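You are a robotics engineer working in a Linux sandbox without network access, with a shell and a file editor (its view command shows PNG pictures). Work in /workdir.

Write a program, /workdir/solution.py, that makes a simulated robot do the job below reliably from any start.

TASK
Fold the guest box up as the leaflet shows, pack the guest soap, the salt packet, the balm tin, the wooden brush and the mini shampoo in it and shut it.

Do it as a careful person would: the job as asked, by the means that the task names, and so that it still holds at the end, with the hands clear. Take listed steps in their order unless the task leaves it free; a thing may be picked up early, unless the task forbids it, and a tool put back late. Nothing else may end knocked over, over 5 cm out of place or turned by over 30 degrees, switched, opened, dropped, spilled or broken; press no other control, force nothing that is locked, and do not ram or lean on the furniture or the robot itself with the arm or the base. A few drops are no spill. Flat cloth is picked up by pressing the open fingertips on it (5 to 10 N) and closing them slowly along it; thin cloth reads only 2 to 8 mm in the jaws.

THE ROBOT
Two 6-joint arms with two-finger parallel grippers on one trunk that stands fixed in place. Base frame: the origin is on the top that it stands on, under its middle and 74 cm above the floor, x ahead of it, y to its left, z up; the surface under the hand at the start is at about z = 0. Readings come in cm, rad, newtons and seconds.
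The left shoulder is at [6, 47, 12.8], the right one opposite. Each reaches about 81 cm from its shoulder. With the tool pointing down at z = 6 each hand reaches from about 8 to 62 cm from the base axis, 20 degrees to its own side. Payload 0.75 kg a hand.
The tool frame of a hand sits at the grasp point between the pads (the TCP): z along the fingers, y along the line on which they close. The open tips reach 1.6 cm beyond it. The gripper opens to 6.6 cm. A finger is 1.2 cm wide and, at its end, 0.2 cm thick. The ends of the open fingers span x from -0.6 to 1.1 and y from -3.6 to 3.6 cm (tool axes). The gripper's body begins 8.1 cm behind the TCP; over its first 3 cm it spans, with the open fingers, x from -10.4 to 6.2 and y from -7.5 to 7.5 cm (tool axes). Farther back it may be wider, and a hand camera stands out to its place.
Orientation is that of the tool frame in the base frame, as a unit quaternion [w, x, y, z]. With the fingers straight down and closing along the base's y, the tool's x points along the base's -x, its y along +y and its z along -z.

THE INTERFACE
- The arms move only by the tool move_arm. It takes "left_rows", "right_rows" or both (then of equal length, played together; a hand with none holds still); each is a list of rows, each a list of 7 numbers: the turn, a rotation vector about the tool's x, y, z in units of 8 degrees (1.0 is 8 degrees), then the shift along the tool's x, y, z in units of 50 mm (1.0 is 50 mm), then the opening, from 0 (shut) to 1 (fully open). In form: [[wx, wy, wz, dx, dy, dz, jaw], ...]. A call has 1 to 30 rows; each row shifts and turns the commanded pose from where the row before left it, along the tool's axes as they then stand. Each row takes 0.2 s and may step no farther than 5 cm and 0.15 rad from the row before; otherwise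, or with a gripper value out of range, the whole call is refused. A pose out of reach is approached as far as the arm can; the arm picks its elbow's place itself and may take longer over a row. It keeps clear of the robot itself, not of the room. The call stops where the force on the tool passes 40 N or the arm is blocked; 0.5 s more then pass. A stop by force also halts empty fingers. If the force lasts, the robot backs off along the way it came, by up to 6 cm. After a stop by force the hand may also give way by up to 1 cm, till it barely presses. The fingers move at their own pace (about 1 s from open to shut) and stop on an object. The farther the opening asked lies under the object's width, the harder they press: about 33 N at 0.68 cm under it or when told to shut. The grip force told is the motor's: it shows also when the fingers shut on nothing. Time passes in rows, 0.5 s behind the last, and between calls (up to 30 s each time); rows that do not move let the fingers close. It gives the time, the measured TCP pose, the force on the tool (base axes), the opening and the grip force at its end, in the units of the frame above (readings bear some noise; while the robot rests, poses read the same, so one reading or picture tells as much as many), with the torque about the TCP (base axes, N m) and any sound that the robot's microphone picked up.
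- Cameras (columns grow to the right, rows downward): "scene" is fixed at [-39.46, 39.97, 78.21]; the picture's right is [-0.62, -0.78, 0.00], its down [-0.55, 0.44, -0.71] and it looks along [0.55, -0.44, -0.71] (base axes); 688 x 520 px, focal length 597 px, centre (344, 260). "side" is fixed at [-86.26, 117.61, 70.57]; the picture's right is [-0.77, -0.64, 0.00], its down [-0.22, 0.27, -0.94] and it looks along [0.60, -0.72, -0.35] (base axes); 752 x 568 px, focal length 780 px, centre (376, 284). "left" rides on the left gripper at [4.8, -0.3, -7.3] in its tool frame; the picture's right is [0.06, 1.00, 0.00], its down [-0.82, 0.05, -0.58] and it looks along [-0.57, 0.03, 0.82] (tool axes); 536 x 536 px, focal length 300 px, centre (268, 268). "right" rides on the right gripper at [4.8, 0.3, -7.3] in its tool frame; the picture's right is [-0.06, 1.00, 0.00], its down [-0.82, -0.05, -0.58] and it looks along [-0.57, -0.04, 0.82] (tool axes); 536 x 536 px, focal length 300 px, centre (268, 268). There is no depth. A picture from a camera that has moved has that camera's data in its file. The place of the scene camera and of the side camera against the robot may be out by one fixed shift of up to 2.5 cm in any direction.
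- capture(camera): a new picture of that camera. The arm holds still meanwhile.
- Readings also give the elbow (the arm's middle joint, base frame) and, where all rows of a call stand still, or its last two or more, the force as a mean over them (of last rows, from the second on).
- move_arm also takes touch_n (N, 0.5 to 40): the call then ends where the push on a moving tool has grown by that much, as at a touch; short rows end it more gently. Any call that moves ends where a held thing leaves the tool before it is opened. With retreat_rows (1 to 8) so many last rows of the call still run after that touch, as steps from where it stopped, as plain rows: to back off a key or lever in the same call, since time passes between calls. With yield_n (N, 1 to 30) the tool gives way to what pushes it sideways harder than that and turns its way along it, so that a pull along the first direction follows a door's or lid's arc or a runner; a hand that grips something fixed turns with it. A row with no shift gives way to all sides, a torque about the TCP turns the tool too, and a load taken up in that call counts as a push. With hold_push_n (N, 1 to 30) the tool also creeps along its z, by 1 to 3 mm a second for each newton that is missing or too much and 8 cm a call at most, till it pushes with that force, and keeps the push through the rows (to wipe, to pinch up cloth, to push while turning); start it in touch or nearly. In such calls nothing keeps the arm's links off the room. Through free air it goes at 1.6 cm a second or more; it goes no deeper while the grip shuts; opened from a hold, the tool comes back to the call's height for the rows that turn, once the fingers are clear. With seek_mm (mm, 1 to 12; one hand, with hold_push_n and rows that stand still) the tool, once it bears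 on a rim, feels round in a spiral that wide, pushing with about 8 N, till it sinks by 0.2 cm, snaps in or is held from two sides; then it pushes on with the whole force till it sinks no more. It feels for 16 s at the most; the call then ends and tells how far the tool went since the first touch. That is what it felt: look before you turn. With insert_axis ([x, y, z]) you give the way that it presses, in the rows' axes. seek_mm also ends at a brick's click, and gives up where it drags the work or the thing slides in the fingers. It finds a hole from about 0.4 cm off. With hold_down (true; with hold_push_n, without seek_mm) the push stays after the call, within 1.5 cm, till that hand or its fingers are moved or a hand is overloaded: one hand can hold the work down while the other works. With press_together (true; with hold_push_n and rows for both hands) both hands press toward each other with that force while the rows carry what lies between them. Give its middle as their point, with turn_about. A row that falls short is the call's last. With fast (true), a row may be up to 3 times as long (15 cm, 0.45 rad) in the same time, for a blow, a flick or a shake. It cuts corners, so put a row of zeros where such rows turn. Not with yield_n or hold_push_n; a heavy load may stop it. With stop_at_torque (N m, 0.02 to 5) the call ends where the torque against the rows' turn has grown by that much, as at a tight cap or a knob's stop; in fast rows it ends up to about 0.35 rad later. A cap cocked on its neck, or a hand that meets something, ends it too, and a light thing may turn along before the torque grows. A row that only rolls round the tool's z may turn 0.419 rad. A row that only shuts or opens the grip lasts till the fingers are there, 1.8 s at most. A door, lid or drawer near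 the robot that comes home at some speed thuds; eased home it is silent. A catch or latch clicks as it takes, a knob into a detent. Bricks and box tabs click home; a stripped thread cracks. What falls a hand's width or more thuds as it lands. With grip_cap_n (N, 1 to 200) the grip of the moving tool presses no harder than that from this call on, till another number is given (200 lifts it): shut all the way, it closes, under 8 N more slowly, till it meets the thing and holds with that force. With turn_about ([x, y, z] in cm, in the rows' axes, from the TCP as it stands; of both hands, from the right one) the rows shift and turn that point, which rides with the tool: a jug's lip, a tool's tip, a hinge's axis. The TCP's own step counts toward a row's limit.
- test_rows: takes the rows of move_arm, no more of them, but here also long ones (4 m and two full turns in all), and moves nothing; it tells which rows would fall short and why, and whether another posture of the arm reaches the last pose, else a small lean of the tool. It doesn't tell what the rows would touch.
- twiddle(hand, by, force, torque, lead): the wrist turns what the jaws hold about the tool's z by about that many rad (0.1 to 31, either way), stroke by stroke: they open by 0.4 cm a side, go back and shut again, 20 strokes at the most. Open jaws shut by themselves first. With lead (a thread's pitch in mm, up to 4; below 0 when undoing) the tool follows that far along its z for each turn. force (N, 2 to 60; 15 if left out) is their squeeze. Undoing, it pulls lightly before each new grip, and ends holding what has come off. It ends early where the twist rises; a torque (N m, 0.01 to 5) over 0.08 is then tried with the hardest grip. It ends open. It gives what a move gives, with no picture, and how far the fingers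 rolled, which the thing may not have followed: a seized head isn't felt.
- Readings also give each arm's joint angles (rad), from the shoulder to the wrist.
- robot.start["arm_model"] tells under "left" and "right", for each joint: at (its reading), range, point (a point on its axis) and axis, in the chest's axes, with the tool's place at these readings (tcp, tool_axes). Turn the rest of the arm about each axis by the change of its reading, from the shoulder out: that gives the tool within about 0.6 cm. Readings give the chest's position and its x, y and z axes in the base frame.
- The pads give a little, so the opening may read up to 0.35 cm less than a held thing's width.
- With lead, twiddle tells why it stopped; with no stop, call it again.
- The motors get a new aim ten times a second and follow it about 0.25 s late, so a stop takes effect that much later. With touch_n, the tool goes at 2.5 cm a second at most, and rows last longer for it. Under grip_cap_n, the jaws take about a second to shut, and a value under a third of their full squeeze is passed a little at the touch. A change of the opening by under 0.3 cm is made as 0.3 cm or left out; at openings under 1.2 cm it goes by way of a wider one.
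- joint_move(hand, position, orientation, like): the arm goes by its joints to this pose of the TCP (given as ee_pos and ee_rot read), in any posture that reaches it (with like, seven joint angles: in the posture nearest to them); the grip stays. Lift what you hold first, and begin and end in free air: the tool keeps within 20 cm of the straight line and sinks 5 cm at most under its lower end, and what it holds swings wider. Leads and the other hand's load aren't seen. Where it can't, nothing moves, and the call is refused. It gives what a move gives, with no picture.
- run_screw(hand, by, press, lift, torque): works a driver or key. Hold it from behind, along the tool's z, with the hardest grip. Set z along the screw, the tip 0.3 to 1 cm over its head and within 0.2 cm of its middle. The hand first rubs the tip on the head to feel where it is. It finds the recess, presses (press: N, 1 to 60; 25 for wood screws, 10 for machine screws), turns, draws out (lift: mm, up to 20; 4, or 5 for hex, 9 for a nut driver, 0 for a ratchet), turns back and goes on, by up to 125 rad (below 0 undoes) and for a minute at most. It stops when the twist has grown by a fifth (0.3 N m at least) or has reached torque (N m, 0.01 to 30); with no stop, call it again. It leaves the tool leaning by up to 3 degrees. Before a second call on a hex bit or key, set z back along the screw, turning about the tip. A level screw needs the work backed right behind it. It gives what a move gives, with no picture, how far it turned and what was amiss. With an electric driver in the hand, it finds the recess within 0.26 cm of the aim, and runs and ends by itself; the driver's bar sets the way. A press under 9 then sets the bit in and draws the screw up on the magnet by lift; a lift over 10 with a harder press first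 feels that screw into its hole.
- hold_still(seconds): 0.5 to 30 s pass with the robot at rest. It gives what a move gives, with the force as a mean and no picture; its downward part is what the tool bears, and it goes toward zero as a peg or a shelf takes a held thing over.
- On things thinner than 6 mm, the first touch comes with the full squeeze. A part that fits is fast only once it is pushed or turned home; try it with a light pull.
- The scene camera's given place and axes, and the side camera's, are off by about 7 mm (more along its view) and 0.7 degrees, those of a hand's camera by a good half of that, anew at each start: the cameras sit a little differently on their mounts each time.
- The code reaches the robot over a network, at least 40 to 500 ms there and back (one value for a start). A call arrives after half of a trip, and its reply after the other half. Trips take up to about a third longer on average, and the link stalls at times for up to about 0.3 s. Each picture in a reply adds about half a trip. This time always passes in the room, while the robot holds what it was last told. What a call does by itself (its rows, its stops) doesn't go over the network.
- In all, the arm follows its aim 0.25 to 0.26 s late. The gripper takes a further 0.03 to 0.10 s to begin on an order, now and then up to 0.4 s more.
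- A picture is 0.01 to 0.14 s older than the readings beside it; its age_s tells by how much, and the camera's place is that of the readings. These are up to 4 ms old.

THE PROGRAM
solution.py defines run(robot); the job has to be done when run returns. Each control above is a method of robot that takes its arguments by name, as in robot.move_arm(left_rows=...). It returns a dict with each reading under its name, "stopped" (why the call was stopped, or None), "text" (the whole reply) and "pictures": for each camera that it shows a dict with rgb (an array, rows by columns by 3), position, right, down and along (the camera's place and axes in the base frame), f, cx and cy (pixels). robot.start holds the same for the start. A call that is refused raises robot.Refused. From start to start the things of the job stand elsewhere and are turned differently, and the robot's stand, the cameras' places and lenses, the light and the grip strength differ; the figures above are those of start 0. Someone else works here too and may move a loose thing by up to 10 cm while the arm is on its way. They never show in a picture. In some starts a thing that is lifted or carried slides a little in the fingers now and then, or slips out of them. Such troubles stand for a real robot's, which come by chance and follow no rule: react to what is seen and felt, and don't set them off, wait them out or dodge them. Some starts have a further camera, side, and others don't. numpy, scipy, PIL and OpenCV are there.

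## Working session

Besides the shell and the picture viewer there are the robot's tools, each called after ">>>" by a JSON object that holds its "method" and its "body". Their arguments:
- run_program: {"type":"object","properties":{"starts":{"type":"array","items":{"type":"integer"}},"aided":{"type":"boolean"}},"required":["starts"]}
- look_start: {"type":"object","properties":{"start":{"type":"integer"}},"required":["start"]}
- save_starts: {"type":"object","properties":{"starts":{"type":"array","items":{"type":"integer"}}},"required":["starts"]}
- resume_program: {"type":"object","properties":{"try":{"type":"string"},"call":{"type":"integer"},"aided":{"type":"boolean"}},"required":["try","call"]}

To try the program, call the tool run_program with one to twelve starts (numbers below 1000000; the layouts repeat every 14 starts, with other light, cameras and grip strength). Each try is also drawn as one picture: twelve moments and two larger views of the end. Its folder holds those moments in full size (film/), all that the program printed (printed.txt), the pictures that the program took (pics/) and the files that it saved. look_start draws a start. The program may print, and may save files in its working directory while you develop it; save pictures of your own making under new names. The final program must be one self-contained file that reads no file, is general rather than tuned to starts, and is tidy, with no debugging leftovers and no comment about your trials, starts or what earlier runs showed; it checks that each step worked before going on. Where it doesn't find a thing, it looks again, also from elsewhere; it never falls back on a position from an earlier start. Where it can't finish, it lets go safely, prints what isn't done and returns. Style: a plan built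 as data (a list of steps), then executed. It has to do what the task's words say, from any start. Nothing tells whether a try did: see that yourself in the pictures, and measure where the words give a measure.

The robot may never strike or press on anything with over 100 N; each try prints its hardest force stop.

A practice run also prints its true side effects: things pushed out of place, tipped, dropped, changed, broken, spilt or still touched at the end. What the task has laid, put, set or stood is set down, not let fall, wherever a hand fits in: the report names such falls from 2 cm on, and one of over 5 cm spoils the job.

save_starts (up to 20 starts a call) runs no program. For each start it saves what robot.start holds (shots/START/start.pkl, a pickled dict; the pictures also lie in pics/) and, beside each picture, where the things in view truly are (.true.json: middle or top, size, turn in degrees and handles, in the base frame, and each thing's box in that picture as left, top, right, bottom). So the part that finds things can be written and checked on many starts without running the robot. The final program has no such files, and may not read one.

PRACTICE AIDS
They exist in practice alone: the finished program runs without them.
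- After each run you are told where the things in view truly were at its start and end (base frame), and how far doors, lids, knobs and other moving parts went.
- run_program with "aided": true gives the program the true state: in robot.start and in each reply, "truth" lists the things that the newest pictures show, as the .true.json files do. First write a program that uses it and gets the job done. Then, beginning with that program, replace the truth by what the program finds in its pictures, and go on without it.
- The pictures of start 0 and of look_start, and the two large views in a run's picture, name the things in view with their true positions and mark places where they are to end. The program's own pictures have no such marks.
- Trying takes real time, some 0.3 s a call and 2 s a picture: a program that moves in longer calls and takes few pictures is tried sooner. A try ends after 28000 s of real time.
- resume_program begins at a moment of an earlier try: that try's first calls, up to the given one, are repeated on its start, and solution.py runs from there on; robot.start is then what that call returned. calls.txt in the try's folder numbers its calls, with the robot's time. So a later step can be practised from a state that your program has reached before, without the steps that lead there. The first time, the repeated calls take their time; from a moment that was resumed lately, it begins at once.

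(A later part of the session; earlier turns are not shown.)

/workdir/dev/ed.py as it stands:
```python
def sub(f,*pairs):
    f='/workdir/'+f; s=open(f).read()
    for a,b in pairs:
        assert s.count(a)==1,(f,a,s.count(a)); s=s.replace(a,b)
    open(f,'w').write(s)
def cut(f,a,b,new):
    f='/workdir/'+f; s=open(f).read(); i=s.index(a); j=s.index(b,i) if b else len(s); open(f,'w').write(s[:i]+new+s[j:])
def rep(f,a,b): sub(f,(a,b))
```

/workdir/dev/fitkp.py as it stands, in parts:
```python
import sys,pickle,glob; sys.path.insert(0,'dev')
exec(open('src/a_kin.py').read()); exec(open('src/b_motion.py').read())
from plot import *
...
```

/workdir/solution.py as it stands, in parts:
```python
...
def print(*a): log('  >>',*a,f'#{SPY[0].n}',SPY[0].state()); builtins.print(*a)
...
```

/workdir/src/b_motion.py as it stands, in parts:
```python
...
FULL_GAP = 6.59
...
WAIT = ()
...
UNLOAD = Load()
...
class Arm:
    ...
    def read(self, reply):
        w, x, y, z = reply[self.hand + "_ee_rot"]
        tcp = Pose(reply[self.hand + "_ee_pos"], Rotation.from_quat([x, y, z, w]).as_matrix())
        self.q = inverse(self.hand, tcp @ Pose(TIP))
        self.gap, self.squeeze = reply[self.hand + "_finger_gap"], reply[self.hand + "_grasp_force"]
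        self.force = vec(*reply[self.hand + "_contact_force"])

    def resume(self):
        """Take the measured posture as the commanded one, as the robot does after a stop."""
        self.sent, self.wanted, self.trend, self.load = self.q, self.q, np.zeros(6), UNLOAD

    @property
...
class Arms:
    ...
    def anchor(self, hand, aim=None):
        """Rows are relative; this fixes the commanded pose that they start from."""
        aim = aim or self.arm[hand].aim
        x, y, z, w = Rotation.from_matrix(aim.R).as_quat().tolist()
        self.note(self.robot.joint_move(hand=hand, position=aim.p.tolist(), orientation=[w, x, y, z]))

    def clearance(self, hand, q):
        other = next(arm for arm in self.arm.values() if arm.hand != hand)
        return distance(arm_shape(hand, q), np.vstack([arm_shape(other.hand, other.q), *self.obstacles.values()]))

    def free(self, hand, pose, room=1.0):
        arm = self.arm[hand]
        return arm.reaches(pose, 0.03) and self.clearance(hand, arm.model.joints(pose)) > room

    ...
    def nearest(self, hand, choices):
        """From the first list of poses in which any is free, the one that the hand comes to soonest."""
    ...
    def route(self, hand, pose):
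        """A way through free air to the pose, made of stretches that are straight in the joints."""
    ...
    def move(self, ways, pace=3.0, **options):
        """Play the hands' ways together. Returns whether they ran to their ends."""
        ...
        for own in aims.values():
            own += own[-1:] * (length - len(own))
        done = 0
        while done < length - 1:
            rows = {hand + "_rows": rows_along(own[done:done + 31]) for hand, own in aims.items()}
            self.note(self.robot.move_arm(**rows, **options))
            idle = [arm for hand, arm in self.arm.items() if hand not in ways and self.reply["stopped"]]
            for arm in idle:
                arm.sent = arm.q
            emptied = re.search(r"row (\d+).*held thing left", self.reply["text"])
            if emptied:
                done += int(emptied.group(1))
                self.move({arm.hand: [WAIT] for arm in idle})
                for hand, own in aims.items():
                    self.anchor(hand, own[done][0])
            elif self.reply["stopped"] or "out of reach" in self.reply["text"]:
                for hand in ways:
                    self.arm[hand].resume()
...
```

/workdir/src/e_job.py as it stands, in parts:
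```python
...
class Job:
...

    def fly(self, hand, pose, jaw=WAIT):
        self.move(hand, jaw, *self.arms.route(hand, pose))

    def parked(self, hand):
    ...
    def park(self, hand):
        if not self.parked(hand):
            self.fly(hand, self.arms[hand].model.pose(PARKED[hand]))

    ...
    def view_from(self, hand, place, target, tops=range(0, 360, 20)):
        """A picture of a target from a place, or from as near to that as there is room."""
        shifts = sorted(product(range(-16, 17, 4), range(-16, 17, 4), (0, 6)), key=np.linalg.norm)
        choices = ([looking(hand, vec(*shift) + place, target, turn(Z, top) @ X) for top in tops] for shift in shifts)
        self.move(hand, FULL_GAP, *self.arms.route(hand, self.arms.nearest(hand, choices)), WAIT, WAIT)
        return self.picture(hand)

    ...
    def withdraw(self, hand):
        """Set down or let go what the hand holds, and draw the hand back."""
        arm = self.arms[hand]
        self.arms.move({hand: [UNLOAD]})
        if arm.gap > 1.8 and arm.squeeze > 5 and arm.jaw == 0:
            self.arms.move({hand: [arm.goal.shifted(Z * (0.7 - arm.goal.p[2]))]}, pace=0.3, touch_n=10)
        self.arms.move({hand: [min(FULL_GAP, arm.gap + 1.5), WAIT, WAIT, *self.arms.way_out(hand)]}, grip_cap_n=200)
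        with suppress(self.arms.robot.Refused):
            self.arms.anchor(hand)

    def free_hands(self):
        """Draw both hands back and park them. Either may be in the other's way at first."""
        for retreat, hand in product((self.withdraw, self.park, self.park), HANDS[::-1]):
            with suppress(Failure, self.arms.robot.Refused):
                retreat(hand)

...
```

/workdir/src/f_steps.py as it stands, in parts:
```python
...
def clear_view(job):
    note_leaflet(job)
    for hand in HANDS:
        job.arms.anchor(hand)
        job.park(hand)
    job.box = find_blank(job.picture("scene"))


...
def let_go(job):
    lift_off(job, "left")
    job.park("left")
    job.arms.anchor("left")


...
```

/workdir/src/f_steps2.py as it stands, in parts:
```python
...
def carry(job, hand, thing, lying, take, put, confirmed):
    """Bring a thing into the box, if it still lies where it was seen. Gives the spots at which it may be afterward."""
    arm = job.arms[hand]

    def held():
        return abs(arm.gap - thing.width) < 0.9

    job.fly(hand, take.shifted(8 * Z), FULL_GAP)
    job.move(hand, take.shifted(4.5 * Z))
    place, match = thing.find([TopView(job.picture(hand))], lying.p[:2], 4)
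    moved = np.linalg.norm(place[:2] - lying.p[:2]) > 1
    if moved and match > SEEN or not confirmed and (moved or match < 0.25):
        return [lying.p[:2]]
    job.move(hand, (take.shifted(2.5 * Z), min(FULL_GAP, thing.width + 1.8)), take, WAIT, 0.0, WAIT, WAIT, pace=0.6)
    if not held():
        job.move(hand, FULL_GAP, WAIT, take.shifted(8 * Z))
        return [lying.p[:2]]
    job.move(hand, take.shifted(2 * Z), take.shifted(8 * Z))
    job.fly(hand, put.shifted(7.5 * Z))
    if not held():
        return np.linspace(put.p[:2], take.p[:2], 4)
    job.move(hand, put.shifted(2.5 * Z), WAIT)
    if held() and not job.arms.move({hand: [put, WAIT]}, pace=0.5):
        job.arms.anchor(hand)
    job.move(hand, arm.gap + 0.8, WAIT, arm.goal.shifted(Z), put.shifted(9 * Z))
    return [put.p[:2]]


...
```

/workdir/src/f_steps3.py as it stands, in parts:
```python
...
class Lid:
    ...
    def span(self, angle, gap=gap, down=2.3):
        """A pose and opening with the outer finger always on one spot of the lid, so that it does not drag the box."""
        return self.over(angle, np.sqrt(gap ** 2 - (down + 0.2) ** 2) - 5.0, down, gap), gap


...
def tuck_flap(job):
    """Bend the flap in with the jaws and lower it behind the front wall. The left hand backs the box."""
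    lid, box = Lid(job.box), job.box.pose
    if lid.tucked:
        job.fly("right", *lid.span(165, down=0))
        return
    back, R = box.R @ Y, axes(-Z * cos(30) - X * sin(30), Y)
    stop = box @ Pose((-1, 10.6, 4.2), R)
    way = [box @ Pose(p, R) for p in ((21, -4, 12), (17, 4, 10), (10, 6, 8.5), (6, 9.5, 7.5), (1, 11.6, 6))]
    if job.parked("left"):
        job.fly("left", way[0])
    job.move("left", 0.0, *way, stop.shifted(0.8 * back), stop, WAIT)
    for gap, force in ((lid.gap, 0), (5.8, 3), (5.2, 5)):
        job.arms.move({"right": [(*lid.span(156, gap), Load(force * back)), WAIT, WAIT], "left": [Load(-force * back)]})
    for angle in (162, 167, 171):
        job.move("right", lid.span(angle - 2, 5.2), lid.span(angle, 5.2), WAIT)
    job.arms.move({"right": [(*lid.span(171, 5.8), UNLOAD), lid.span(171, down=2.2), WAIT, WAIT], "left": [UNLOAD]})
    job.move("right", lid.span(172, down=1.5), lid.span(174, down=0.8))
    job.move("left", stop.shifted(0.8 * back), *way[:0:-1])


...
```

```bash
cd /workdir && cat > tmp/e.py <<'E'
exec(open('dev/ed.py').read())
rep('src/b_motion.py','''        """Take the measured posture as the commanded one, as the robot does after a stop."""
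        self.sent, self.wanted, self.trend, self.load = self.q, self.q, np.zeros(6), UNLOAD
''','''        """Take the measured posture as the commanded one, which is about what the robot does after a stop."""
        self.sent, self.wanted, self.trend, self.load = self.q, self.q, np.zeros(6), UNLOAD
        self.adrift = True
''')
rep('src/b_motion.py','''orientation=[w, x, y, z]))

''','''orientation=[w, x, y, z]))
        self.arm[hand].adrift = bool(self.reply["stopped"])

    def end_drift(self, hand):
        if self.arm[hand].adrift:
            with suppress(self.robot.Refused):
                self.anchor(hand)

''')
rep('src/b_motion.py','''                arm.sent = arm.q
''','''                arm.sent, arm.adrift = arm.q, True
''')
rep('src/e_job.py','''    def fly(self, hand, pose, jaw=WAIT):
        self.move(hand, jaw, *self.arms.route(hand, pose))
''','''    def push(self, ways, **options):
        """A move against something, for which a stop is no failure."""
        if not self.arms.move(ways, **options):
            for hand in ways:
                self.arms.end_drift(hand)

    def fly(self, hand, pose, jaw=WAIT, waits=0):
        self.arms.end_drift(hand)
        self.move(hand, jaw, *self.arms.route(hand, pose), *[WAIT] * waits)
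''')
rep('src/e_job.py','''        self.move(hand, FULL_GAP, *self.arms.route(hand, self.arms.nearest(hand, choices)), WAIT, WAIT)
''','''        self.fly(hand, self.arms.nearest(hand, choices), FULL_GAP, waits=2)
''')
rep('src/e_job.py','''        with suppress(self.arms.robot.Refused):
            self.arms.anchor(hand)

    def free_hands''','''
    def free_hands''')
rep('src/f_steps.py','''        job.arms.anchor(hand)
        job.park(hand)
''','''        job.park(hand)
''')
rep('src/f_steps.py','''    job.park("left")
    job.arms.anchor("left")
''','''    job.park("left")
''')
rep('src/f_steps2.py','''    if held() and not job.arms.move({hand: [put, WAIT]}, pace=0.5):
        job.arms.anchor(hand)
''','''    if held():
        job.push({hand: [put, WAIT]}, pace=0.5)
''')
rep('src/f_steps3.py','''        job.arms.move({"right": [(*lid.span(156''','''        job.push({"right": [(*lid.span(156''')
rep('src/f_steps3.py','''    job.arms.move({"right": [(*lid.span(171''','''    job.push({"right": [(*lid.span(171''')
E
python tmp/e.py; grep -n "anchor\|arms.move(\|adrift" src/*.py; cat tmp/r91.txt | awk 'NR>10' | head -40; grep -h -B1 -A1 "stopped" runs/128*/log.txt | grep -v "row" | grep "!!" | head
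```

```text
src/b_motion.py:86:        self.adrift = True
src/b_motion.py:155:    def anchor(self, hand, aim=None):
src/b_motion.py:160:        self.arm[hand].adrift = bool(self.reply["stopped"])
src/b_motion.py:163:        if self.arm[hand].adrift:
src/b_motion.py:165:                self.anchor(hand)
src/b_motion.py:259:                arm.sent, arm.adrift = arm.q, True
src/b_motion.py:265:                    self.anchor(hand, own[done][0])
src/e_job.py:24:        if not self.arms.move({hand: way}, **options):
src/e_job.py:29:        if not self.arms.move(ways, **options):
src/e_job.py:76:        self.arms.move({hand: [UNLOAD]})
src/e_job.py:78:            self.arms.move({hand: [arm.goal.shifted(Z * (0.7 - arm.goal.p[2]))]}, pace=0.3, touch_n=10)
src/e_job.py:79:        self.arms.move({hand: [min(FULL_GAP, arm.gap + 1.5), WAIT, WAIT, *self.arms.way_out(hand)]}, grip_cap_n=200)
src/e_job.py:92:            self.arms.anchor(hand)
src/f_steps.py:270:    job.arms.move({"right": [(way[0], Load(push, inner)), *way[1:], *[WAIT] * 17]})
   off 088_right.png [0.12 0.   0.08] [-0.31  0.02 -0.1 ]
   off 103_right.png [0.01 0.08 0.1 ] [0.03 0.06 0.3 ]
    prise #0 est 3.9 -20.6 5.5 RS=4 LS=80
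   off 117_right.png [0.06 0.09 0.09] [-0.22 -0.05 -0.13]
    prise #0 est 2.5 -20.8 4.5 RS=18 LS=80
   off 131_right.png [-0.15  0.28  0.42] [ 1.14  0.51 19.88]
    prise #0 est 1.5 -20.6 3.7 RS=19 LS=80
   off 140_right.png [6.16 0.82 0.26] [ 1.27 -0.46 79.56]
    prise #0 est -1.4 -20.4 -0.4 RS=60 LS=80
   off 149_right.png [1.09 0.5  0.29] [ 1.18  0.84 -0.55]
   off 158_right.png [-0.04  0.14  0.54] [ 1.2   0.33 -0.26]
   off 164_right.png [0.   0.06 0.4 ] [ 1.05  0.4  -0.16]
   off 180_right.png [0.07 0.06 0.52] [ 1.32  0.4  -0.28]
   off 190_right.png [0.13 0.27 0.64] [ 1.15  0.71 -0.59]
   off 199_right.png [-0.11  0.4   0.38] [ 1.12  0.73 -0.58]
   off 208_right.png [-0.01  0.02 -0.01] [ 1.08  0.53 -0.2 ]
   off 218_right.png [0.32 0.05 0.07] [ 0.68  0.61 -0.29]
   off 242_right.png [-0.23  0.    0.11] [ 1.27  0.61 -0.41]
   off 266_right.png [-0.11 -0.05  0.12] [ 0.99  0.65 -0.71]
   off 276_right.png [0.09 0.05 0.14] [ 0.94  0.77 -0.14]
   off 284_right.png [0.14 0.26 0.76] [ 1.24  0.99 -0.37]
   off 292_right.png [0.06 0.19 0.59] [ 0.91  0.79 -0.86]
   off 300_right.png [0.21 0.15 0.51] [ 0.79  0.6  -0.6 ]
   off 306_right.png [ 0.18 -0.08  0.38] [ 0.83  0.58 -0.33]
   off 314_right.png [0.04 0.26 0.6 ] [ 0.98  0.78 -0.76]
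   off 322_right.png [0.02 0.23 0.72] [ 1.06  0.9  -0.12]
   off 330_right.png [0.02 0.3  0.69] [ 0.98  0.75 -0.22]
   off 338_right.png [0.02 0.36 0.68] [ 1.01  0.52 -0.16]
   off 344_right.png [0.15 0.16 0.34] [ 1.28  0.68 -0.23]
   off 349_right.png [ 0.16 -0.29 -0.38] [ 1.16  0.66 -0.63]
   off 351_right.png [-0.32  0.08 -0.56] [ 0.81  0.72 -0.82]
   off 356_right.png [-0.35  0.14 -0.63] [ 1.14  0.84 -0.67]
   off 364_right.png [-27.28  19.37   0.3 ] [ 1.15  0.24 19.41]
```

```bash
cd /workdir && (python tmp/dead.py 0 > tmp/d0.txt 2>&1 &) ; python dev/replay.py 129_start90 2>&1 | grep -v off | tail -7 | cut -c1-150; sleep 5; cat tmp/d0.txt; cat src/*.py > solution.py && python -m pyflakes solution.py 2>/dev/null; python -c "import solution; print('ok')"; awk 'length>127' solution.py | wc -l; rm -rf old/src10; cp -r src old/src10
```

```text
28 start_fold 13.4 -14.6 87.1 FW=90 WT=90 IW=90 LF=76 RS=90 RBE=90 RFE=90 RW=89 LS=90 LBE=90 LFE=90 LW=92 ['runs/129_start90/pics/311_right.png']
29 tow_by_front 12.5 -15.2 90.9 FW=90 WT=90 IW=90 LF=76 RS=90 RBE=90 RFE=90 RW=89 LS=90 LBE=90 LFE=90 LW=92 ['runs/129_start90/pics/314_left.png']
    locate #0 right 40.6 -52.1 -0.5 
    carry #0 z -0.26 0.00 -0.97 n1 
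left [ 1.01 -0.22  0.52 -0.74  0.03 -1.52  0.16  0.23  0.23  0.33 -0.53  0.34 -0.2  -0.47  0.46 -0.55 -0.56 -0.3 ]
right [-0.64  0.44  0.31  0.37 -0.09 -0.36 -0.16 -0.23 -0.13  0.3  -1.52 -0.23 -0.44 -0.19  0.18  1.33  2.02 -0.18]
rear -8.899999999999842
409 dead {} tight {}
ok
0
```

>>> {"method": "run_program", "body": {"starts": [99,100,101,102,103,104,105,106,107,108,109,110]}}

```text
start 99: the program ran to its end; ended at 1385 s after 425 calls; force stops 0; side effects: none; picture: runs/133_start99/film.png
truly, at the start (base frame, cm): guest box middle [18.8, -30.7, 0.2], turned 170.0 degrees; guest soap middle [33.1, -52.6, 1.1], turned 125.0 degrees; guest box inside top [18.8, -30.9, 0.3], turned 170.0 degrees; salt packet middle [14.8, 25.1, 1.1], turned 39.0 degrees; balm tin middle [47.2, -42.8, 1.0], turned 15.0 degrees; wooden brush middle [24.3, 2.1, 1.1], turned -104.0 degrees; mini shampoo middle [20.7, 12.3, 1.1], turned -44.0 degrees; pocket tissue pack middle [54.0, 37.0, 5.3], turned -98.0 degrees; guest box left side middle [30.9, -32.8, 0.2], turned to 0.0 degrees (shut 90.0, open 0.0); guest box left back ear middle [28.9, -44.4, 0.2], turned to 0.0 degrees (shut 90.0, open 0.0); guest box back wall middle [16.8, -42.3, 0.2], turned to -0.0 degrees (shut 90.0, open 0.0); guest box left front ear middle [32.9, -21.2, 0.2], turned to -0.0 degrees (shut 90.0, open 0.0); guest box left lid wing middle [25.9, -55.8, 0.2], turned to 0.0 degrees (shut 90.0, open 0.0); guest box front wall middle [20.8, -19.0, 0.2], turned to -0.0 degrees (shut 90.0, open 0.0); guest box lid middle [14.8, -53.5, 0.2], turned to 0.0 degrees (shut 90.0, open 0.0); guest box wall top middle [21.3, -16.1, 0.2], turned to -0.0 degrees (shut 90.0, open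 0.0)
truly, at the end (base frame, cm): guest box middle [14.4, -18.5, 0.2], turned 89.0 degrees; guest soap middle [17.7, -22.3, 1.4], turned -91.0 degrees; guest box inside top [14.2, -18.5, 0.3], turned 89.0 degrees; salt packet middle [18.5, -14.4, 1.4], turned 90.0 degrees; balm tin middle [11.2, -24.0, 1.3], turned -36.0 degrees; wooden brush middle [8.5, -17.0, 1.4], turned -90.0 degrees; mini shampoo middle [13.3, -16.3, 1.4], turned -90.0 degrees; guest box wall top middle [23.3, -18.7, 5.5], turned to 89.2 degrees (shut 90.0, open 0.0); guest box left lid wing middle [13.8, -27.6, 3.1], turned to 93.8 degrees (shut 90.0, open 0.0); guest box lid middle [13.7, -18.5, 5.2], turned to 94.2 degrees (shut 90.0, open 0.0); guest box left side middle [14.2, -28.2, 2.8], turned to 89.6 degrees (shut 90.0, open 0.0); guest box left front ear middle [23.1, -25.4, 2.8], turned to 89.6 degrees (shut 90.0, open 0.0); guest box inner wall middle [22.9, -18.7, 2.9], turned to 90.0 degrees (shut 90.0, open 0.0); guest box left back ear middle [5.4, -25.0, 2.8], turned to 89.5 degrees (shut 90.0, open 0.0); guest box front wall middle [23.6, -18.7, 2.8], turned to 89.5 degrees (shut 90.0, open 0.0); guest box lid flap middle [22.4, -18.7, 2.7], turned to 85.6 degrees (shut 90.0, open 0.0)
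truly, parts that move: guest box left side turns from 90 (shut) to 0 (open) degrees: 0 at the start, 0 to 148.3 on the way, 89.6 at the end; guest box left back ear turns from 90 (shut) to 0 (open) degrees: 0 at the start, -28.1 to 154.7 on the way, 89.5 at the end; guest box back wall turns from 90 (shut) to 0 (open) degrees: -0 at the start, -0.6 to 90.5 on the way, 87.7 at the end; guest box left front ear turns from 90 (shut) to 0 (open) degrees: -0 at the start, -27.8 to 150.9 on the way, 89.6 at the end; guest box left lid wing turns from 90 (shut) to 0 (open) degrees: 0 at the start, 0 to 159.4 on the way, 93.8 at the end; guest box front wall turns from 90 (shut) to 0 (open) degrees: -0 at the start, -0 to 90.5 on the way, 89.5 at the end; guest box lid turns from 90 (shut) to 0 (open) degrees: 0 at the start, -2 to 94.4 on the way, 94.2 at the end; guest box wall top turns from 90 (shut) to 0 (open) degrees: -0 at the start, -0 to 97.8 on the way, 89.2 at the end

start 100: the program ran to its end; ended at 1289 s after 453 calls; force stops 0; side effects: none; picture: runs/133_start100/film.png
truly, at the start (base frame, cm): guest box middle [10.4, -22.3, 0.2], turned 37.0 degrees; guest soap middle [36.4, -50.9, 1.1], turned 17.0 degrees; guest box inside top [10.3, -22.1, 0.3], turned 37.0 degrees; salt packet middle [29.4, 38.0, 1.1], turned -19.0 degrees; balm tin middle [21.6, -50.4, 1.0], turned 171.0 degrees; wooden brush middle [8.1, 33.4, 1.1], turned -156.0 degrees; mini shampoo middle [7.3, 18.4, 1.1], turned -63.0 degrees; guest box leaflet middle [40.2, 0.6, 13.3], turned -94.0 degrees; guest box right back ear middle [13.2, -5.5, 0.2], turned to 0.0 degrees (shut 90.0, open 0.0); guest box right side middle [20.2, -14.9, 0.2], turned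 to 0.0 degrees (shut 90.0, open 0.0); guest box right lid wing middle [5.3, 3.3, 0.2], turned to 0.0 degrees (shut 90.0, open 0.0); guest box right front ear middle [27.3, -24.3, 0.2], turned to -0.0 degrees (shut 90.0, open 0.0); guest box inner wall middle [21.1, -36.5, 0.2], turned to -0.0 degrees (shut 90.0, open 0.0); guest box wall top middle [19.3, -34.1, 0.2], turned to -0.0 degrees (shut 90.0, open 0.0); guest box front wall middle [17.5, -31.7, 0.2], turned to -0.0 degrees (shut 90.0, open 0.0); guest box back wall middle [3.3, -12.8, 0.2], turned to -0.0 degrees (shut 90.0, open 0.0)
truly, at the end (base frame, cm): guest box middle [15.0, -18.1, 0.2], turned 90.0 degrees; guest soap middle [18.1, -22.1, 1.4], turned 90.0 degrees; guest box inside top [14.8, -18.1, 0.3], turned 90.0 degrees; salt packet middle [18.7, -14.1, 1.4], turned -91.0 degrees; balm tin middle [11.8, -23.6, 1.3], turned -119.0 degrees; wooden brush middle [8.9, -17.4, 1.4], turned 91.0 degrees; mini shampoo middle [13.5, -16.5, 1.4], turned -89.0 degrees; guest box left lid wing middle [14.5, -27.2, 3.0], turned to 92.7 degrees (shut 90.0, open 0.0); guest box left side middle [14.9, -27.8, 2.8], turned to 89.7 degrees (shut 90.0, open 0.0); guest box wall top middle [23.8, -18.2, 5.5], turned to 89.8 degrees (shut 90.0, open 0.0); guest box lid middle [14.3, -18.1, 5.1], turned to 94.4 degrees (shut 90.0, open 0.0); guest box left front ear middle [23.8, -24.9, 2.8], turned to 89.6 degrees (shut 90.0, open 0.0); guest box left back ear middle [6.1, -24.8, 2.8], turned to 89.5 degrees (shut 90.0, open 0.0); guest box inner wall middle [23.4, -18.2, 2.8], turned to 89.5 degrees (shut 90.0, open 0.0); guest box front wall middle [24.2, -18.2, 2.8], turned to 89.5 degrees (shut 90.0, open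 0.0); guest box lid flap middle [23.0, -18.2, 2.6], turned to 85.4 degrees (shut 90.0, open 0.0)
truly, parts that move: guest box right back ear turns from 90 (shut) to 0 (open) degrees: 0 at the start, -37.9 to 154.6 on the way, 89.6 at the end; guest box right side turns from 90 (shut) to 0 (open) degrees: 0 at the start, 0 to 151 on the way, 90.5 at the end; guest box right lid wing turns from 90 (shut) to 0 (open) degrees: 0 at the start, 0 to 154.6 on the way, 89.6 at the end; guest box right front ear turns from 90 (shut) to 0 (open) degrees: -0 at the start, -37.5 to 150.3 on the way, 89.6 at the end; guest box inner wall turns from 90 (shut) to 0 (open) degrees: -0 at the start, -0 to 110.2 on the way, 89.5 at the end; guest box wall top turns from 90 (shut) to 0 (open) degrees: -0 at the start, -0.1 to 97.3 on the way, 89.8 at the end; guest box front wall turns from 90 (shut) to 0 (open) degrees: -0 at the start, -0 to 90.8 on the way, 89.5 at the end; guest box back wall turns from 90 (shut) to 0 (open) degrees: -0 at the start, -1.8 to 90.5 on the way, 87.8 at the end

start 101: the program ran to its end; ended at 1375 s after 502 calls; force stops 1, the hardest at 44 N; side effects: none; picture: runs/133_start101/film.png
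truly, at the start (base frame, cm): guest box middle [13.0, -17.2, 0.2], turned 10.0 degrees; guest soap middle [29.5, -39.2, 1.1], turned -18.0 degrees; guest box inside top [13.0, -17.0, 0.3], turned 10.0 degrees; salt packet middle [21.0, 25.8, 1.1], turned -44.0 degrees; balm tin middle [28.0, -47.7, 1.0], turned -97.0 degrees; wooden brush middle [9.6, 29.0, 1.1], turned -165.0 degrees; mini shampoo middle [20.7, 35.8, 1.1], turned -94.0 degrees; guest box leaflet middle [42.9, -9.6, 13.3], turned -96.0 degrees; guest box right back ear middle [23.1, -3.4, 0.2], turned to 0.0 degrees (shut 90.0, open 0.0); guest box right lid wing middle [20.0, 7.9, 0.2], turned to 0.0 degrees (shut 90.0, open 0.0); bath salts jar middle [55.0, -54.0, 5.5], turned -90.0 degrees; guest box right side middle [25.1, -15.0, 0.2], turned to 0.0 degrees (shut 90.0, open 0.0); guest box back wall middle [10.9, -5.5, 0.2], turned to -0.0 degrees (shut 90.0, open 0.0); guest box lid middle [8.9, 5.6, 0.2], turned to 0.0 degrees (shut 90.0, open 0.0); bubble bath bottle middle [56.0, -64.0, 11.5], turned -104.0 degrees; guest box right front ear middle [27.2, -26.6, 0.2], turned to -0.0 degrees (shut 90.0, open 0.0)
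truly, at the end (base frame, cm): guest box middle [15.3, -18.0, 0.2], turned 90.0 degrees; guest soap middle [18.4, -21.9, 1.4], turned 90.0 degrees; guest box inside top [15.1, -18.0, 0.3], turned 90.0 degrees; salt packet middle [19.1, -14.0, 1.4], turned -90.0 degrees; balm tin middle [12.1, -23.2, 1.3], turned -7.0 degrees; wooden brush middle [9.1, -16.9, 1.4], turned 96.0 degrees; mini shampoo middle [13.9, -14.4, 1.4], turned 91.0 degrees; guest box left lid wing middle [14.8, -27.1, 3.1], turned to 92.4 degrees (shut 90.0, open 0.0); guest box left side middle [15.2, -27.7, 2.8], turned to 89.6 degrees (shut 90.0, open 0.0); guest box wall top middle [24.2, -18.1, 5.5], turned to 89.1 degrees (shut 90.0, open 0.0); guest box lid middle [14.6, -18.0, 5.2], turned to 94.2 degrees (shut 90.0, open 0.0); guest box left front ear middle [24.1, -24.8, 2.8], turned to 89.6 degrees (shut 90.0, open 0.0); guest box left back ear middle [6.4, -24.7, 2.8], turned to 89.6 degrees (shut 90.0, open 0.0); guest box inner wall middle [23.8, -18.1, 2.9], turned to 90.1 degrees (shut 90.0, open 0.0); guest box lid flap middle [23.3, -18.1, 2.7], turned to 85.6 degrees (shut 90.0, open 0.0); guest box front wall middle [24.5, -18.1, 2.8], turned to 89.5 degrees (shut 90.0, open 0.0)
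truly, parts that move: guest box right back ear turns from 90 (shut) to 0 (open) degrees: 0 at the start, -30.4 to 153.4 on the way, 89.6 at the end; guest box right lid wing turns from 90 (shut) to 0 (open) degrees: 0 at the start, 0 to 157.9 on the way, 91.5 at the end; guest box right side turns from 90 (shut) to 0 (open) degrees: 0 at the start, 0 to 148.9 on the way, 89.6 at the end; guest box back wall turns from 90 (shut) to 0 (open) degrees: -0 at the start, -2.4 to 90.5 on the way, 87.8 at the end; guest box lid turns from 90 (shut) to 0 (open) degrees: 0 at the start, -1.6 to 94.4 on the way, 94.2 at the end; guest box right front ear turns from 90 (shut) to 0 (open) degrees: -0 at the start, -30 to 150.5 on the way, 89.6 at the end; guest box inner wall turns from 90 (shut) to 0 (open) degrees: -0 at the start, -0.2 to 109.4 on the way, 90.1 at the end; guest box wall top turns from 90 (shut) to 0 (open) degrees: -0 at the start, -0.4 to 98.2 on the way, 89.1 at the end
stand both side walls up: the right arm was stopped
roll the front wall over the ears and lock it: the right hand missed the card

start 102: the program did not end by itself; ended at 934 s after 312 calls; force stops 0; side effects: none; picture: runs/133_start102/film.png
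truly, at the start (base frame, cm): guest box middle [8.0, -21.7, 0.2], turned 10.0 degrees; guest soap middle [28.4, -49.2, 1.1], turned 11.0 degrees; guest box inside top [7.9, -21.5, 0.3], turned 10.0 degrees; salt packet middle [53.1, 20.9, 1.1], turned -86.0 degrees; balm tin middle [41.5, -51.1, 1.0], turned -32.0 degrees; wooden brush middle [12.7, 21.6, 1.1], turned 126.0 degrees; mini shampoo middle [32.8, 18.1, 1.1], turned 170.0 degrees; pocket tissue pack middle [54.0, 37.0, 5.3], turned -98.0 degrees; guest box right front ear middle [22.2, -31.0, 0.2], turned to -0.0 degrees (shut 90.0, open 0.0); guest box inner wall middle [11.2, -39.2, 0.2], turned to -0.0 degrees (shut 90.0, open 0.0); guest box wall top middle [10.6, -36.3, 0.2], turned to -0.0 degrees (shut 90.0, open 0.0); bath salts jar middle [55.0, -54.0, 5.5], turned -90.0 degrees; guest box front wall middle [10.1, -33.3, 0.2], turned to -0.0 degrees (shut 90.0, open 0.0); guest box leaflet middle [40.3, -11.9, 13.3], turned -87.0 degrees; guest box right side middle [20.1, -19.5, 0.2], turned to 0.0 degrees (shut 90.0, open 0.0); bubble bath bottle middle [56.0, -64.0, 11.5], turned -104.0 degrees
truly, at the end (base frame, cm): guest box middle [12.7, -15.2, 0.2], turned 90.0 degrees; guest soap middle [16.0, -19.4, 1.4], turned 91.0 degrees; guest box inside top [12.5, -15.2, 0.3], turned 90.0 degrees; salt packet middle [16.4, -11.2, 1.4], turned -90.0 degrees; balm tin middle [41.5, -51.1, 1.0], turned -32.0 degrees; wooden brush middle [12.9, 22.0, 1.1], turned 124.0 degrees; mini shampoo middle [32.8, 18.1, 1.1], turned 170.0 degrees; guest box wall top middle [21.6, -15.3, 5.5], turned to 86.2 degrees (shut 90.0, open 0.0); guest box inner wall middle [21.2, -15.3, 2.9], turned to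 93.0 degrees (shut 90.0, open 0.0); guest box right front ear middle [21.6, -8.5, 2.8], turned to 89.6 degrees (shut 90.0, open 0.0); guest box front wall middle [21.9, -15.3, 2.8], turned to 89.5 degrees (shut 90.0, open 0.0); guest box right side middle [12.7, -5.6, 2.8], turned to 89.9 degrees (shut 90.0, open 0.0); guest box left front ear middle [21.5, -22.0, 2.9], turned to 89.6 degrees (shut 90.0, open 0.0); guest box left side middle [12.7, -24.9, 2.8], turned to 89.1 degrees (shut 90.0, open 0.0); guest box right back ear middle [3.9, -8.5, 2.8], turned to 88.7 degrees (shut 90.0, open 0.0); guest box left back ear middle [3.9, -22.0, 2.8], turned to 90.2 degrees (shut 90.0, open 0.0)
truly, parts that move: guest box right front ear turns from 90 (shut) to 0 (open) degrees: -0 at the start, -42 to 150.8 on the way, 89.6 at the end; guest box inner wall turns from 90 (shut) to 0 (open) degrees: -0 at the start, -0 to 110.4 on the way, 93 at the end; guest box wall top turns from 90 (shut) to 0 (open) degrees: -0 at the start, -0.1 to 97.9 on the way, 86.2 at the end; guest box front wall turns from 90 (shut) to 0 (open) degrees: -0 at the start, -0 to 90.5 on the way, 89.5 at the end; guest box right side turns from 90 (shut) to 0 (open) degrees: 0 at the start, 0 to 152.3 on the way, 89.9 at the end; guest box left front ear turns from 90 (shut) to 0 (open) degrees: -0 at the start, -27.3 to 150.2 on the way, 89.6 at the end; guest box left side turns from 90 (shut) to 0 (open) degrees: 0 at the start, 0 to 147.8 on the way, 89.1 at the end; guest box back wall turns from 90 (shut) to 0 (open) degrees: -0 at the start, -2.3 to 0.4 on the way, 0 at the end

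start 103: the program ran to its end; ended at 1330 s after 436 calls; force stops 1, the hardest at 40 N; side effects: none; picture: runs/133_start103/film.png
truly, at the start (base frame, cm): guest box middle [6.8, -19.9, 0.2], turned 14.0 degrees; guest soap middle [27.7, -54.9, 1.1], turned 61.0 degrees; guest box inside top [6.8, -19.7, 0.3], turned 14.0 degrees; salt packet middle [14.6, 19.5, 1.1], turned -40.0 degrees; balm tin middle [19.9, -44.6, 1.0], turned 18.0 degrees; wooden brush middle [37.0, 6.3, 1.1], turned 43.0 degrees; mini shampoo middle [31.2, 27.0, 1.1], turned -160.0 degrees; pocket tissue pack middle [54.0, 37.0, 5.3], turned -98.0 degrees; guest box right front ear middle [21.6, -28.3, 0.2], turned to -0.0 degrees (shut 90.0, open 0.0); guest box leaflet middle [48.5, -20.8, 13.3], turned -88.0 degrees; guest box inner wall middle [11.1, -37.1, 0.2], turned to -0.0 degrees (shut 90.0, open 0.0); guest box wall top middle [10.4, -34.3, 0.2], turned to -0.0 degrees (shut 90.0, open 0.0); guest box front wall middle [9.7, -31.4, 0.2], turned to -0.0 degrees (shut 90.0, open 0.0); bath salts jar middle [55.0, -54.0, 5.5], turned -90.0 degrees; guest box right side middle [18.7, -16.9, 0.2], turned to 0.0 degrees (shut 90.0, open 0.0); bubble bath bottle middle [56.0, -64.0, 11.5], turned -104.0 degrees
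truly, at the end (base frame, cm): guest box middle [14.7, -18.9, 0.2], turned 88.0 degrees; guest soap middle [17.8, -22.9, 1.4], turned 88.0 degrees; guest box inside top [14.5, -18.9, 0.3], turned 88.0 degrees; salt packet middle [18.5, -14.8, 1.4], turned -92.0 degrees; balm tin middle [11.3, -24.5, 1.3], turned 88.0 degrees; wooden brush middle [8.5, -17.9, 1.4], turned 91.0 degrees; mini shampoo middle [13.2, -15.4, 1.4], turned 90.0 degrees; guest box wall top middle [23.5, -19.2, 5.5], turned to 88.8 degrees (shut 90.0, open 0.0); guest box lid middle [14.0, -18.9, 5.2], turned to 94.1 degrees (shut 90.0, open 0.0); guest box left lid wing middle [13.9, -28.0, 3.1], turned to 92.6 degrees (shut 90.0, open 0.0); guest box left side middle [14.3, -28.6, 2.8], turned to 89.6 degrees (shut 90.0, open 0.0); guest box left front ear middle [23.3, -25.9, 2.8], turned to 89.6 degrees (shut 90.0, open 0.0); guest box left back ear middle [5.6, -25.3, 2.8], turned to 89.5 degrees (shut 90.0, open 0.0); guest box inner wall middle [23.1, -19.2, 2.9], turned to 90.4 degrees (shut 90.0, open 0.0); guest box lid flap middle [22.7, -19.2, 2.7], turned to 85.7 degrees (shut 90.0, open 0.0); guest box front wall middle [23.8, -19.2, 2.8], turned to 89.5 degrees (shut 90.0, open 0.0)
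truly, parts that move: guest box right front ear turns from 90 (shut) to 0 (open) degrees: -0 at the start, -34.6 to 149.8 on the way, 89.6 at the end; guest box inner wall turns from 90 (shut) to 0 (open) degrees: -0 at the start, -0 to 110.2 on the way, 90.4 at the end; guest box wall top turns from 90 (shut) to 0 (open) degrees: -0 at the start, -0.1 to 98.3 on the way, 88.8 at the end; guest box front wall turns from 90 (shut) to 0 (open) degrees: -0 at the start, -0 to 90.7 on the way, 89.5 at the end; guest box right side turns from 90 (shut) to 0 (open) degrees: 0 at the start, 0 to 150.2 on the way, 90.3 at the end; guest box left front ear turns from 90 (shut) to 0 (open) degrees: -0 at the start, -27.7 to 149.7 on the way, 89.6 at the end; guest box left side turns from 90 (shut) to 0 (open) degrees: 0 at the start, 0 to 148 on the way, 89.6 at the end; guest box back wall turns from 90 (shut) to 0 (open) degrees: -0 at the start, -1.9 to 90.5 on the way, 87.7 at the end

start 104: the program ran to its end; ended at 1552 s after 534 calls; force stops 1, the hardest at 40 N; side effects: none; picture: runs/133_start104/film.png
truly, at the start (base frame, cm): guest box middle [7.6, -16.8, 0.2], turned -6.0 degrees; guest soap middle [40.8, -51.9, 1.1], turned -1.0 degrees; salt packet middle [30.5, 15.5, 1.1], turned -49.0 degrees; balm tin middle [24.2, -42.0, 1.0], turned 105.0 degrees; wooden brush middle [28.4, 35.1, 1.1], turned 58.0 degrees; mini shampoo middle [17.0, 32.0, 1.1], turned -127.0 degrees; guest box leaflet middle [45.9, -4.0, 13.3], turned -89.0 degrees; guest box right back ear middle [21.1, -6.4, 0.2], turned to 0.0 degrees (shut 90.0, open 0.0); guest box right lid wing middle [21.3, 5.3, 0.2], turned to 0.0 degrees (shut 90.0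, open 0.0); guest box right side middle [19.9, -18.1, 0.2], turned to 0.0 degrees (shut 90.0, open 0.0); guest box lid middle [10.0, 6.2, 0.2], turned to 0.0 degrees (shut 90.0, open 0.0); guest box back wall middle [8.9, -5.1, 0.2], turned to -0.0 degrees (shut 90.0, open 0.0); guest box lid flap middle [11.2, 17.0, 0.2], turned to 0.0 degrees (shut 90.0, open 0.0); guest box right front ear middle [18.6, -29.8, 0.2], turned to -0.0 degrees (shut 90.0, open 0.0); guest box left lid wing middle [-1.1, 7.7, 0.2], turned to 0.0 degrees (shut 90.0, open 0.0); guest box left back ear middle [-3.4, -3.8, 0.2], turned to 0.0 degrees (shut 90.0, open 0.0)
truly, at the end (base frame, cm): guest box middle [14.6, -18.1, 0.2], turned 90.0 degrees; guest soap middle [17.7, -21.6, 1.4], turned 89.0 degrees; guest box inside top [14.4, -18.1, 0.3], turned 90.0 degrees; salt packet middle [18.3, -14.3, 1.4], turned -91.0 degrees; balm tin middle [11.3, -23.6, 1.3], turned 176.0 degrees; mini shampoo middle [13.0, -14.7, 1.4], turned 90.0 degrees; guest box left lid wing middle [14.1, -27.3, 3.0], turned to 89.9 degrees (shut 90.0, open 0.0); guest box left side middle [14.5, -27.8, 2.8], turned to 89.6 degrees (shut 90.0, open 0.0); guest box wall top middle [23.4, -18.2, 5.5], turned to 90.7 degrees (shut 90.0, open 0.0); guest box lid middle [13.9, -18.1, 5.1], turned to 94.4 degrees (shut 90.0, open 0.0); guest box left front ear middle [23.4, -24.9, 2.8], turned to 89.6 degrees (shut 90.0, open 0.0); guest box left back ear middle [5.7, -24.8, 2.8], turned to 89.5 degrees (shut 90.0, open 0.0); guest box inner wall middle [23.1, -18.2, 2.8], turned to 88.5 degrees (shut 90.0, open 0.0); guest box front wall middle [23.8, -18.2, 2.8], turned to 89.5 degrees (shut 90.0, open 0.0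); guest box lid flap middle [22.6, -18.2, 2.6], turned to 85.4 degrees (shut 90.0, open 0.0); guest box back wall middle [5.3, -18.1, 2.8], turned to 87.8 degrees (shut 90.0, open 0.0)
truly, parts that move: guest box right back ear turns from 90 (shut) to 0 (open) degrees: 0 at the start, -35.3 to 153.3 on the way, 89.5 at the end; guest box right lid wing turns from 90 (shut) to 0 (open) degrees: 0 at the start, 0 to 154 on the way, 91.6 at the end; guest box right side turns from 90 (shut) to 0 (open) degrees: 0 at the start, 0 to 150.1 on the way, 89.6 at the end; guest box lid turns from 90 (shut) to 0 (open) degrees: 0 at the start, -1.7 to 94.4 on the way, 94.4 at the end; guest box back wall turns from 90 (shut) to 0 (open) degrees: -0 at the start, -2.3 to 90.5 on the way, 87.8 at the end; guest box lid flap turns from 90 (shut) to 0 (open) degrees: 0 at the start, -0.1 to 131.9 on the way, 85.4 at the end; guest box right front ear turns from 90 (shut) to 0 (open) degrees: -0 at the start, -34.9 to 151.3 on the way, 89.6 at the end; guest box left lid wing turns from 90 (shut) to 0 (open) degrees: 0 at the start, 0 to 151 on the way, 89.9 at the end
pack the salt packet: the salt packet does not stay in its place

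start 105: the program ran to its end; ended at 1260 s after 452 calls; force stops 0; side effects: none; picture: runs/133_start105/film.png
truly, at the start (base frame, cm): guest box middle [7.2, -19.6, 0.2], turned 5.0 degrees; guest soap middle [43.3, -38.6, 1.1], turned 79.0 degrees; guest box inside top [7.2, -19.4, 0.3], turned 5.0 degrees; salt packet middle [24.2, 30.7, 1.1], turned 14.0 degrees; balm tin middle [28.7, -36.0, 1.0], turned 167.0 degrees; wooden brush middle [1.7, 25.2, 1.1], turned -95.0 degrees; mini shampoo middle [15.8, 29.6, 1.1], turned 83.0 degrees; guest box leaflet middle [46.2, -1.3, 13.3], turned -82.0 degrees; guest box right back ear middle [18.4, -6.8, 0.2], turned to 0.0 degrees (shut 90.0, open 0.0); guest box right lid wing middle [16.3, 4.8, 0.2], turned to 0.0 degrees (shut 90.0, open 0.0); guest box right side middle [19.5, -18.5, 0.2], turned to 0.0 degrees (shut 90.0, open 0.0); guest box right front ear middle [20.5, -30.2, 0.2], turned to -0.0 degrees (shut 90.0, open 0.0); guest box back wall middle [6.1, -7.8, 0.2], turned to -0.0 degrees (shut 90.0, open 0.0); guest box lid middle [5.1, 3.4, 0.2], turned to 0.0 degrees (shut 90.0, open 0.0); guest box lid flap middle [4.1, 14.2, 0.2], turned to 0.0 degrees (shut 90.0, open 0.0); guest box inner wall middle [8.9, -37.3, 0.2], turned to -0.0 degrees (shut 90.0, open 0.0)
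truly, at the end (base frame, cm): guest box middle [15.6, -18.5, 0.2], turned 88.0 degrees; guest soap middle [18.5, -22.5, 1.4], turned 88.0 degrees; guest box inside top [15.4, -18.5, 0.3], turned 88.0 degrees; salt packet middle [19.4, -14.5, 1.4], turned -91.0 degrees; balm tin middle [12.2, -23.7, 1.3], turned -141.0 degrees; wooden brush middle [9.4, -17.4, 1.4], turned -89.0 degrees; mini shampoo middle [14.1, -14.9, 1.4], turned 89.0 degrees; guest box left lid wing middle [14.9, -27.7, 3.0], turned to 91.6 degrees (shut 90.0, open 0.0); guest box left side middle [15.3, -28.2, 2.8], turned to 89.7 degrees (shut 90.0, open 0.0); guest box wall top middle [24.4, -18.8, 5.5], turned to 88.7 degrees (shut 90.0, open 0.0); guest box lid middle [14.9, -18.5, 5.1], turned to 94.3 degrees (shut 90.0, open 0.0); guest box left front ear middle [24.2, -25.5, 2.8], turned to 89.6 degrees (shut 90.0, open 0.0); guest box left back ear middle [6.5, -25.0, 2.8], turned to 89.5 degrees (shut 90.0, open 0.0); guest box inner wall middle [24.0, -18.8, 2.9], turned to 90.5 degrees (shut 90.0, open 0.0); guest box front wall middle [24.7, -18.8, 2.8], turned to 89.5 degrees (shut 90.0, open 0.0); guest box lid flap middle [23.6, -18.8, 2.6], turned to 85.5 degrees (shut 90.0, open 0.0)
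truly, parts that move: guest box right back ear turns from 90 (shut) to 0 (open) degrees: 0 at the start, -35.5 to 154 on the way, 89.5 at the end; guest box right lid wing turns from 90 (shut) to 0 (open) degrees: 0 at the start, 0 to 155.3 on the way, 90.6 at the end; guest box right side turns from 90 (shut) to 0 (open) degrees: 0 at the start, 0 to 150.3 on the way, 89.7 at the end; guest box right front ear turns from 90 (shut) to 0 (open) degrees: -0 at the start, -35.1 to 150.7 on the way, 89.6 at the end; guest box back wall turns from 90 (shut) to 0 (open) degrees: -0 at the start, -1.4 to 90.5 on the way, 87.7 at the end; guest box lid turns from 90 (shut) to 0 (open) degrees: 0 at the start, -1.9 to 94.4 on the way, 94.3 at the end; guest box lid flap turns from 90 (shut) to 0 (open) degrees: 0 at the start, -0.1 to 133.9 on the way, 85.5 at the end; guest box inner wall turns from 90 (shut) to 0 (open) degrees: -0 at the start, -0 to 110.3 on the way, 90.5 at the end

start 106: the program ran to its end; ended at 1205 s after 438 calls; force stops 1, the hardest at 40 N; side effects: none; picture: runs/133_start106/film.png
truly, at the start (base frame, cm): guest box middle [11.7, -19.9, 0.2], turned 18.0 degrees; guest soap middle [25.7, -52.0, 1.1], turned 41.0 degrees; guest box inside top [11.6, -19.8, 0.3], turned 18.0 degrees; salt packet middle [42.1, 23.6, 1.1], turned -76.0 degrees; balm tin middle [38.0, -42.8, 1.0], turned 179.0 degrees; wooden brush middle [33.6, 18.9, 1.1], turned 145.0 degrees; mini shampoo middle [8.3, 25.2, 1.1], turned -71.0 degrees; pocket tissue pack middle [54.0, 37.0, 5.3], turned -98.0 degrees; bath salts jar middle [55.0, -54.0, 5.5], turned -90.0 degrees; bubble bath bottle middle [56.0, -64.0, 11.5], turned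 -104.0 degrees; guest box right front ear middle [27.0, -27.3, 0.2], turned to -0.0 degrees (shut 90.0, open 0.0); guest box inner wall middle [17.2, -36.8, 0.2], turned to -0.0 degrees (shut 90.0, open 0.0); guest box wall top middle [16.3, -34.0, 0.2], turned to -0.0 degrees (shut 90.0, open 0.0); guest box front wall middle [15.4, -31.2, 0.2], turned to -0.0 degrees (shut 90.0, open 0.0); guest box leaflet middle [48.9, -8.4, 13.3], turned -86.0 degrees; guest box right side middle [23.4, -16.1, 0.2], turned to 0.0 degrees (shut 90.0, open 0.0)
truly, at the end (base frame, cm): guest box middle [14.5, -18.3, 0.2], turned 89.0 degrees; guest soap middle [17.4, -22.3, 1.4], turned 89.0 degrees; guest box inside top [14.3, -18.3, 0.3], turned 89.0 degrees; salt packet middle [18.3, -14.1, 1.4], turned -90.0 degrees; balm tin middle [10.9, -23.8, 1.3], turned -132.0 degrees; wooden brush middle [8.3, -17.3, 1.4], turned 90.0 degrees; mini shampoo middle [13.0, -16.4, 1.4], turned -88.0 degrees; guest box left lid wing middle [14.0, -27.3, 3.0], turned to 95.8 degrees (shut 90.0, open 0.0); guest box wall top middle [23.3, -18.4, 5.4], turned to 91.4 degrees (shut 90.0, open 0.0); guest box left side middle [14.4, -28.0, 2.8], turned to 89.7 degrees (shut 90.0, open 0.0); guest box lid middle [13.8, -18.3, 5.1], turned to 94.4 degrees (shut 90.0, open 0.0); guest box left front ear middle [23.3, -25.1, 2.8], turned to 89.6 degrees (shut 90.0, open 0.0); guest box inner wall middle [22.9, -18.4, 2.8], turned to 87.9 degrees (shut 90.0, open 0.0); guest box left back ear middle [5.6, -24.9, 2.8], turned to 89.5 degrees (shut 90.0, open 0.0); guest box front wall middle [23.7, -18.4, 2.8], turned to 89.5 degrees (shut 90.0, open 0.0); guest box lid flap middle [22.5, -18.4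, 2.6], turned to 85.4 degrees (shut 90.0, open 0.0)
truly, parts that move: guest box right front ear turns from 90 (shut) to 0 (open) degrees: -0 at the start, -34.3 to 150.4 on the way, 89.6 at the end; guest box inner wall turns from 90 (shut) to 0 (open) degrees: -0 at the start, -0 to 111 on the way, 87.9 at the end; guest box wall top turns from 90 (shut) to 0 (open) degrees: -0 at the start, -0.1 to 97.5 on the way, 91.4 at the end; guest box front wall turns from 90 (shut) to 0 (open) degrees: -0 at the start, -0 to 90.8 on the way, 89.5 at the end; guest box right side turns from 90 (shut) to 0 (open) degrees: 0 at the start, 0 to 150.2 on the way, 89.7 at the end; guest box left front ear turns from 90 (shut) to 0 (open) degrees: -0 at the start, -28 to 150.3 on the way, 89.6 at the end; guest box left side turns from 90 (shut) to 0 (open) degrees: 0 at the start, 0 to 148.4 on the way, 89.7 at the end; guest box back wall turns from 90 (shut) to 0 (open) degrees: -0 at the start, -1.8 to 90.5 on the way, 87.8 at the end

start 107: the program ran to its end; ended at 1407 s after 457 calls; force stops 0; side effects: none; picture: runs/133_start107/film.png
truly, at the start (base frame, cm): guest box middle [8.6, -19.5, 0.2], turned 7.0 degrees; guest soap middle [45.6, -41.9, 1.1], turned 110.0 degrees; guest box inside top [8.5, -19.3, 0.3], turned 7.0 degrees; salt packet middle [35.2, 16.9, 1.1], turned -168.0 degrees; balm tin middle [28.5, -47.0, 1.0], turned 154.0 degrees; wooden brush middle [3.5, 31.1, 1.1], turned 7.0 degrees; mini shampoo middle [25.4, 15.0, 1.1], turned 78.0 degrees; pocket tissue pack middle [54.0, 37.0, 5.3], turned -98.0 degrees; bath salts jar middle [55.0, -54.0, 5.5], turned -90.0 degrees; bubble bath bottle middle [56.0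, -64.0, 11.5], turned -104.0 degrees; guest box right front ear middle [22.2, -29.7, 0.2], turned to -0.0 degrees (shut 90.0, open 0.0); guest box inner wall middle [10.7, -37.1, 0.2], turned to -0.0 degrees (shut 90.0, open 0.0); guest box wall top middle [10.3, -34.2, 0.2], turned to -0.0 degrees (shut 90.0, open 0.0); guest box leaflet middle [43.6, -11.8, 13.3], turned -84.0 degrees; guest box front wall middle [10.0, -31.2, 0.2], turned to -0.0 degrees (shut 90.0, open 0.0); guest box right side middle [20.8, -18.0, 0.2], turned to 0.0 degrees (shut 90.0, open 0.0)
truly, at the end (base frame, cm): guest box middle [14.4, -18.6, 0.2], turned 89.0 degrees; guest soap middle [17.3, -22.2, 1.4], turned -91.0 degrees; guest box inside top [14.2, -18.6, 0.3], turned 89.0 degrees; salt packet middle [18.2, -14.5, 1.4], turned 89.0 degrees; balm tin middle [11.0, -23.9, 1.3], turned -115.0 degrees; wooden brush middle [8.1, -17.7, 1.4], turned -93.0 degrees; mini shampoo middle [12.9, -14.9, 1.4], turned 90.0 degrees; guest box left lid wing middle [13.8, -27.6, 3.1], turned to 94.3 degrees (shut 90.0, open 0.0); guest box wall top middle [23.2, -18.7, 5.5], turned to 89.4 degrees (shut 90.0, open 0.0); guest box left side middle [14.2, -28.2, 2.8], turned to 89.6 degrees (shut 90.0, open 0.0); guest box lid middle [13.7, -18.6, 5.1], turned to 94.3 degrees (shut 90.0, open 0.0); guest box left front ear middle [23.1, -25.5, 2.8], turned to 89.6 degrees (shut 90.0, open 0.0); guest box inner wall middle [22.9, -18.7, 2.9], turned to 89.9 degrees (shut 90.0, open 0.0); guest box left back ear middle [5.4, -25.1, 2.8], turned to 89.5 degrees (shut 90.0, open 0.0); guest box front wall middle [23.6, -18.7, 2.8], turned to 89.5 degrees (shut 90.0, open 0.0); guest box lid flap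 middle [22.4, -18.7, 2.6], turned to 85.5 degrees (shut 90.0, open 0.0)
truly, parts that move: guest box right front ear turns from 90 (shut) to 0 (open) degrees: -0 at the start, -33.6 to 151.1 on the way, 89.6 at the end; guest box inner wall turns from 90 (shut) to 0 (open) degrees: -0 at the start, -0 to 110.5 on the way, 89.9 at the end; guest box wall top turns from 90 (shut) to 0 (open) degrees: -0 at the start, -0 to 98.3 on the way, 89.4 at the end; guest box front wall turns from 90 (shut) to 0 (open) degrees: -0 at the start, -0 to 90.7 on the way, 89.5 at the end; guest box right side turns from 90 (shut) to 0 (open) degrees: 0 at the start, 0 to 149.7 on the way, 89.6 at the end; guest box lid flap turns from 90 (shut) to 0 (open) degrees: 0 at the start, 0 to 135.7 on the way, 85.5 at the end; guest box left front ear turns from 90 (shut) to 0 (open) degrees: -0 at the start, -27.8 to 150.4 on the way, 89.6 at the end; guest box back wall turns from 90 (shut) to 0 (open) degrees: -0 at the start, -1.6 to 90.5 on the way, 87.8 at the end

start 108: the program ran to its end; ended at 1300 s after 448 calls; force stops 0; side effects: none; picture: runs/133_start108/film.png
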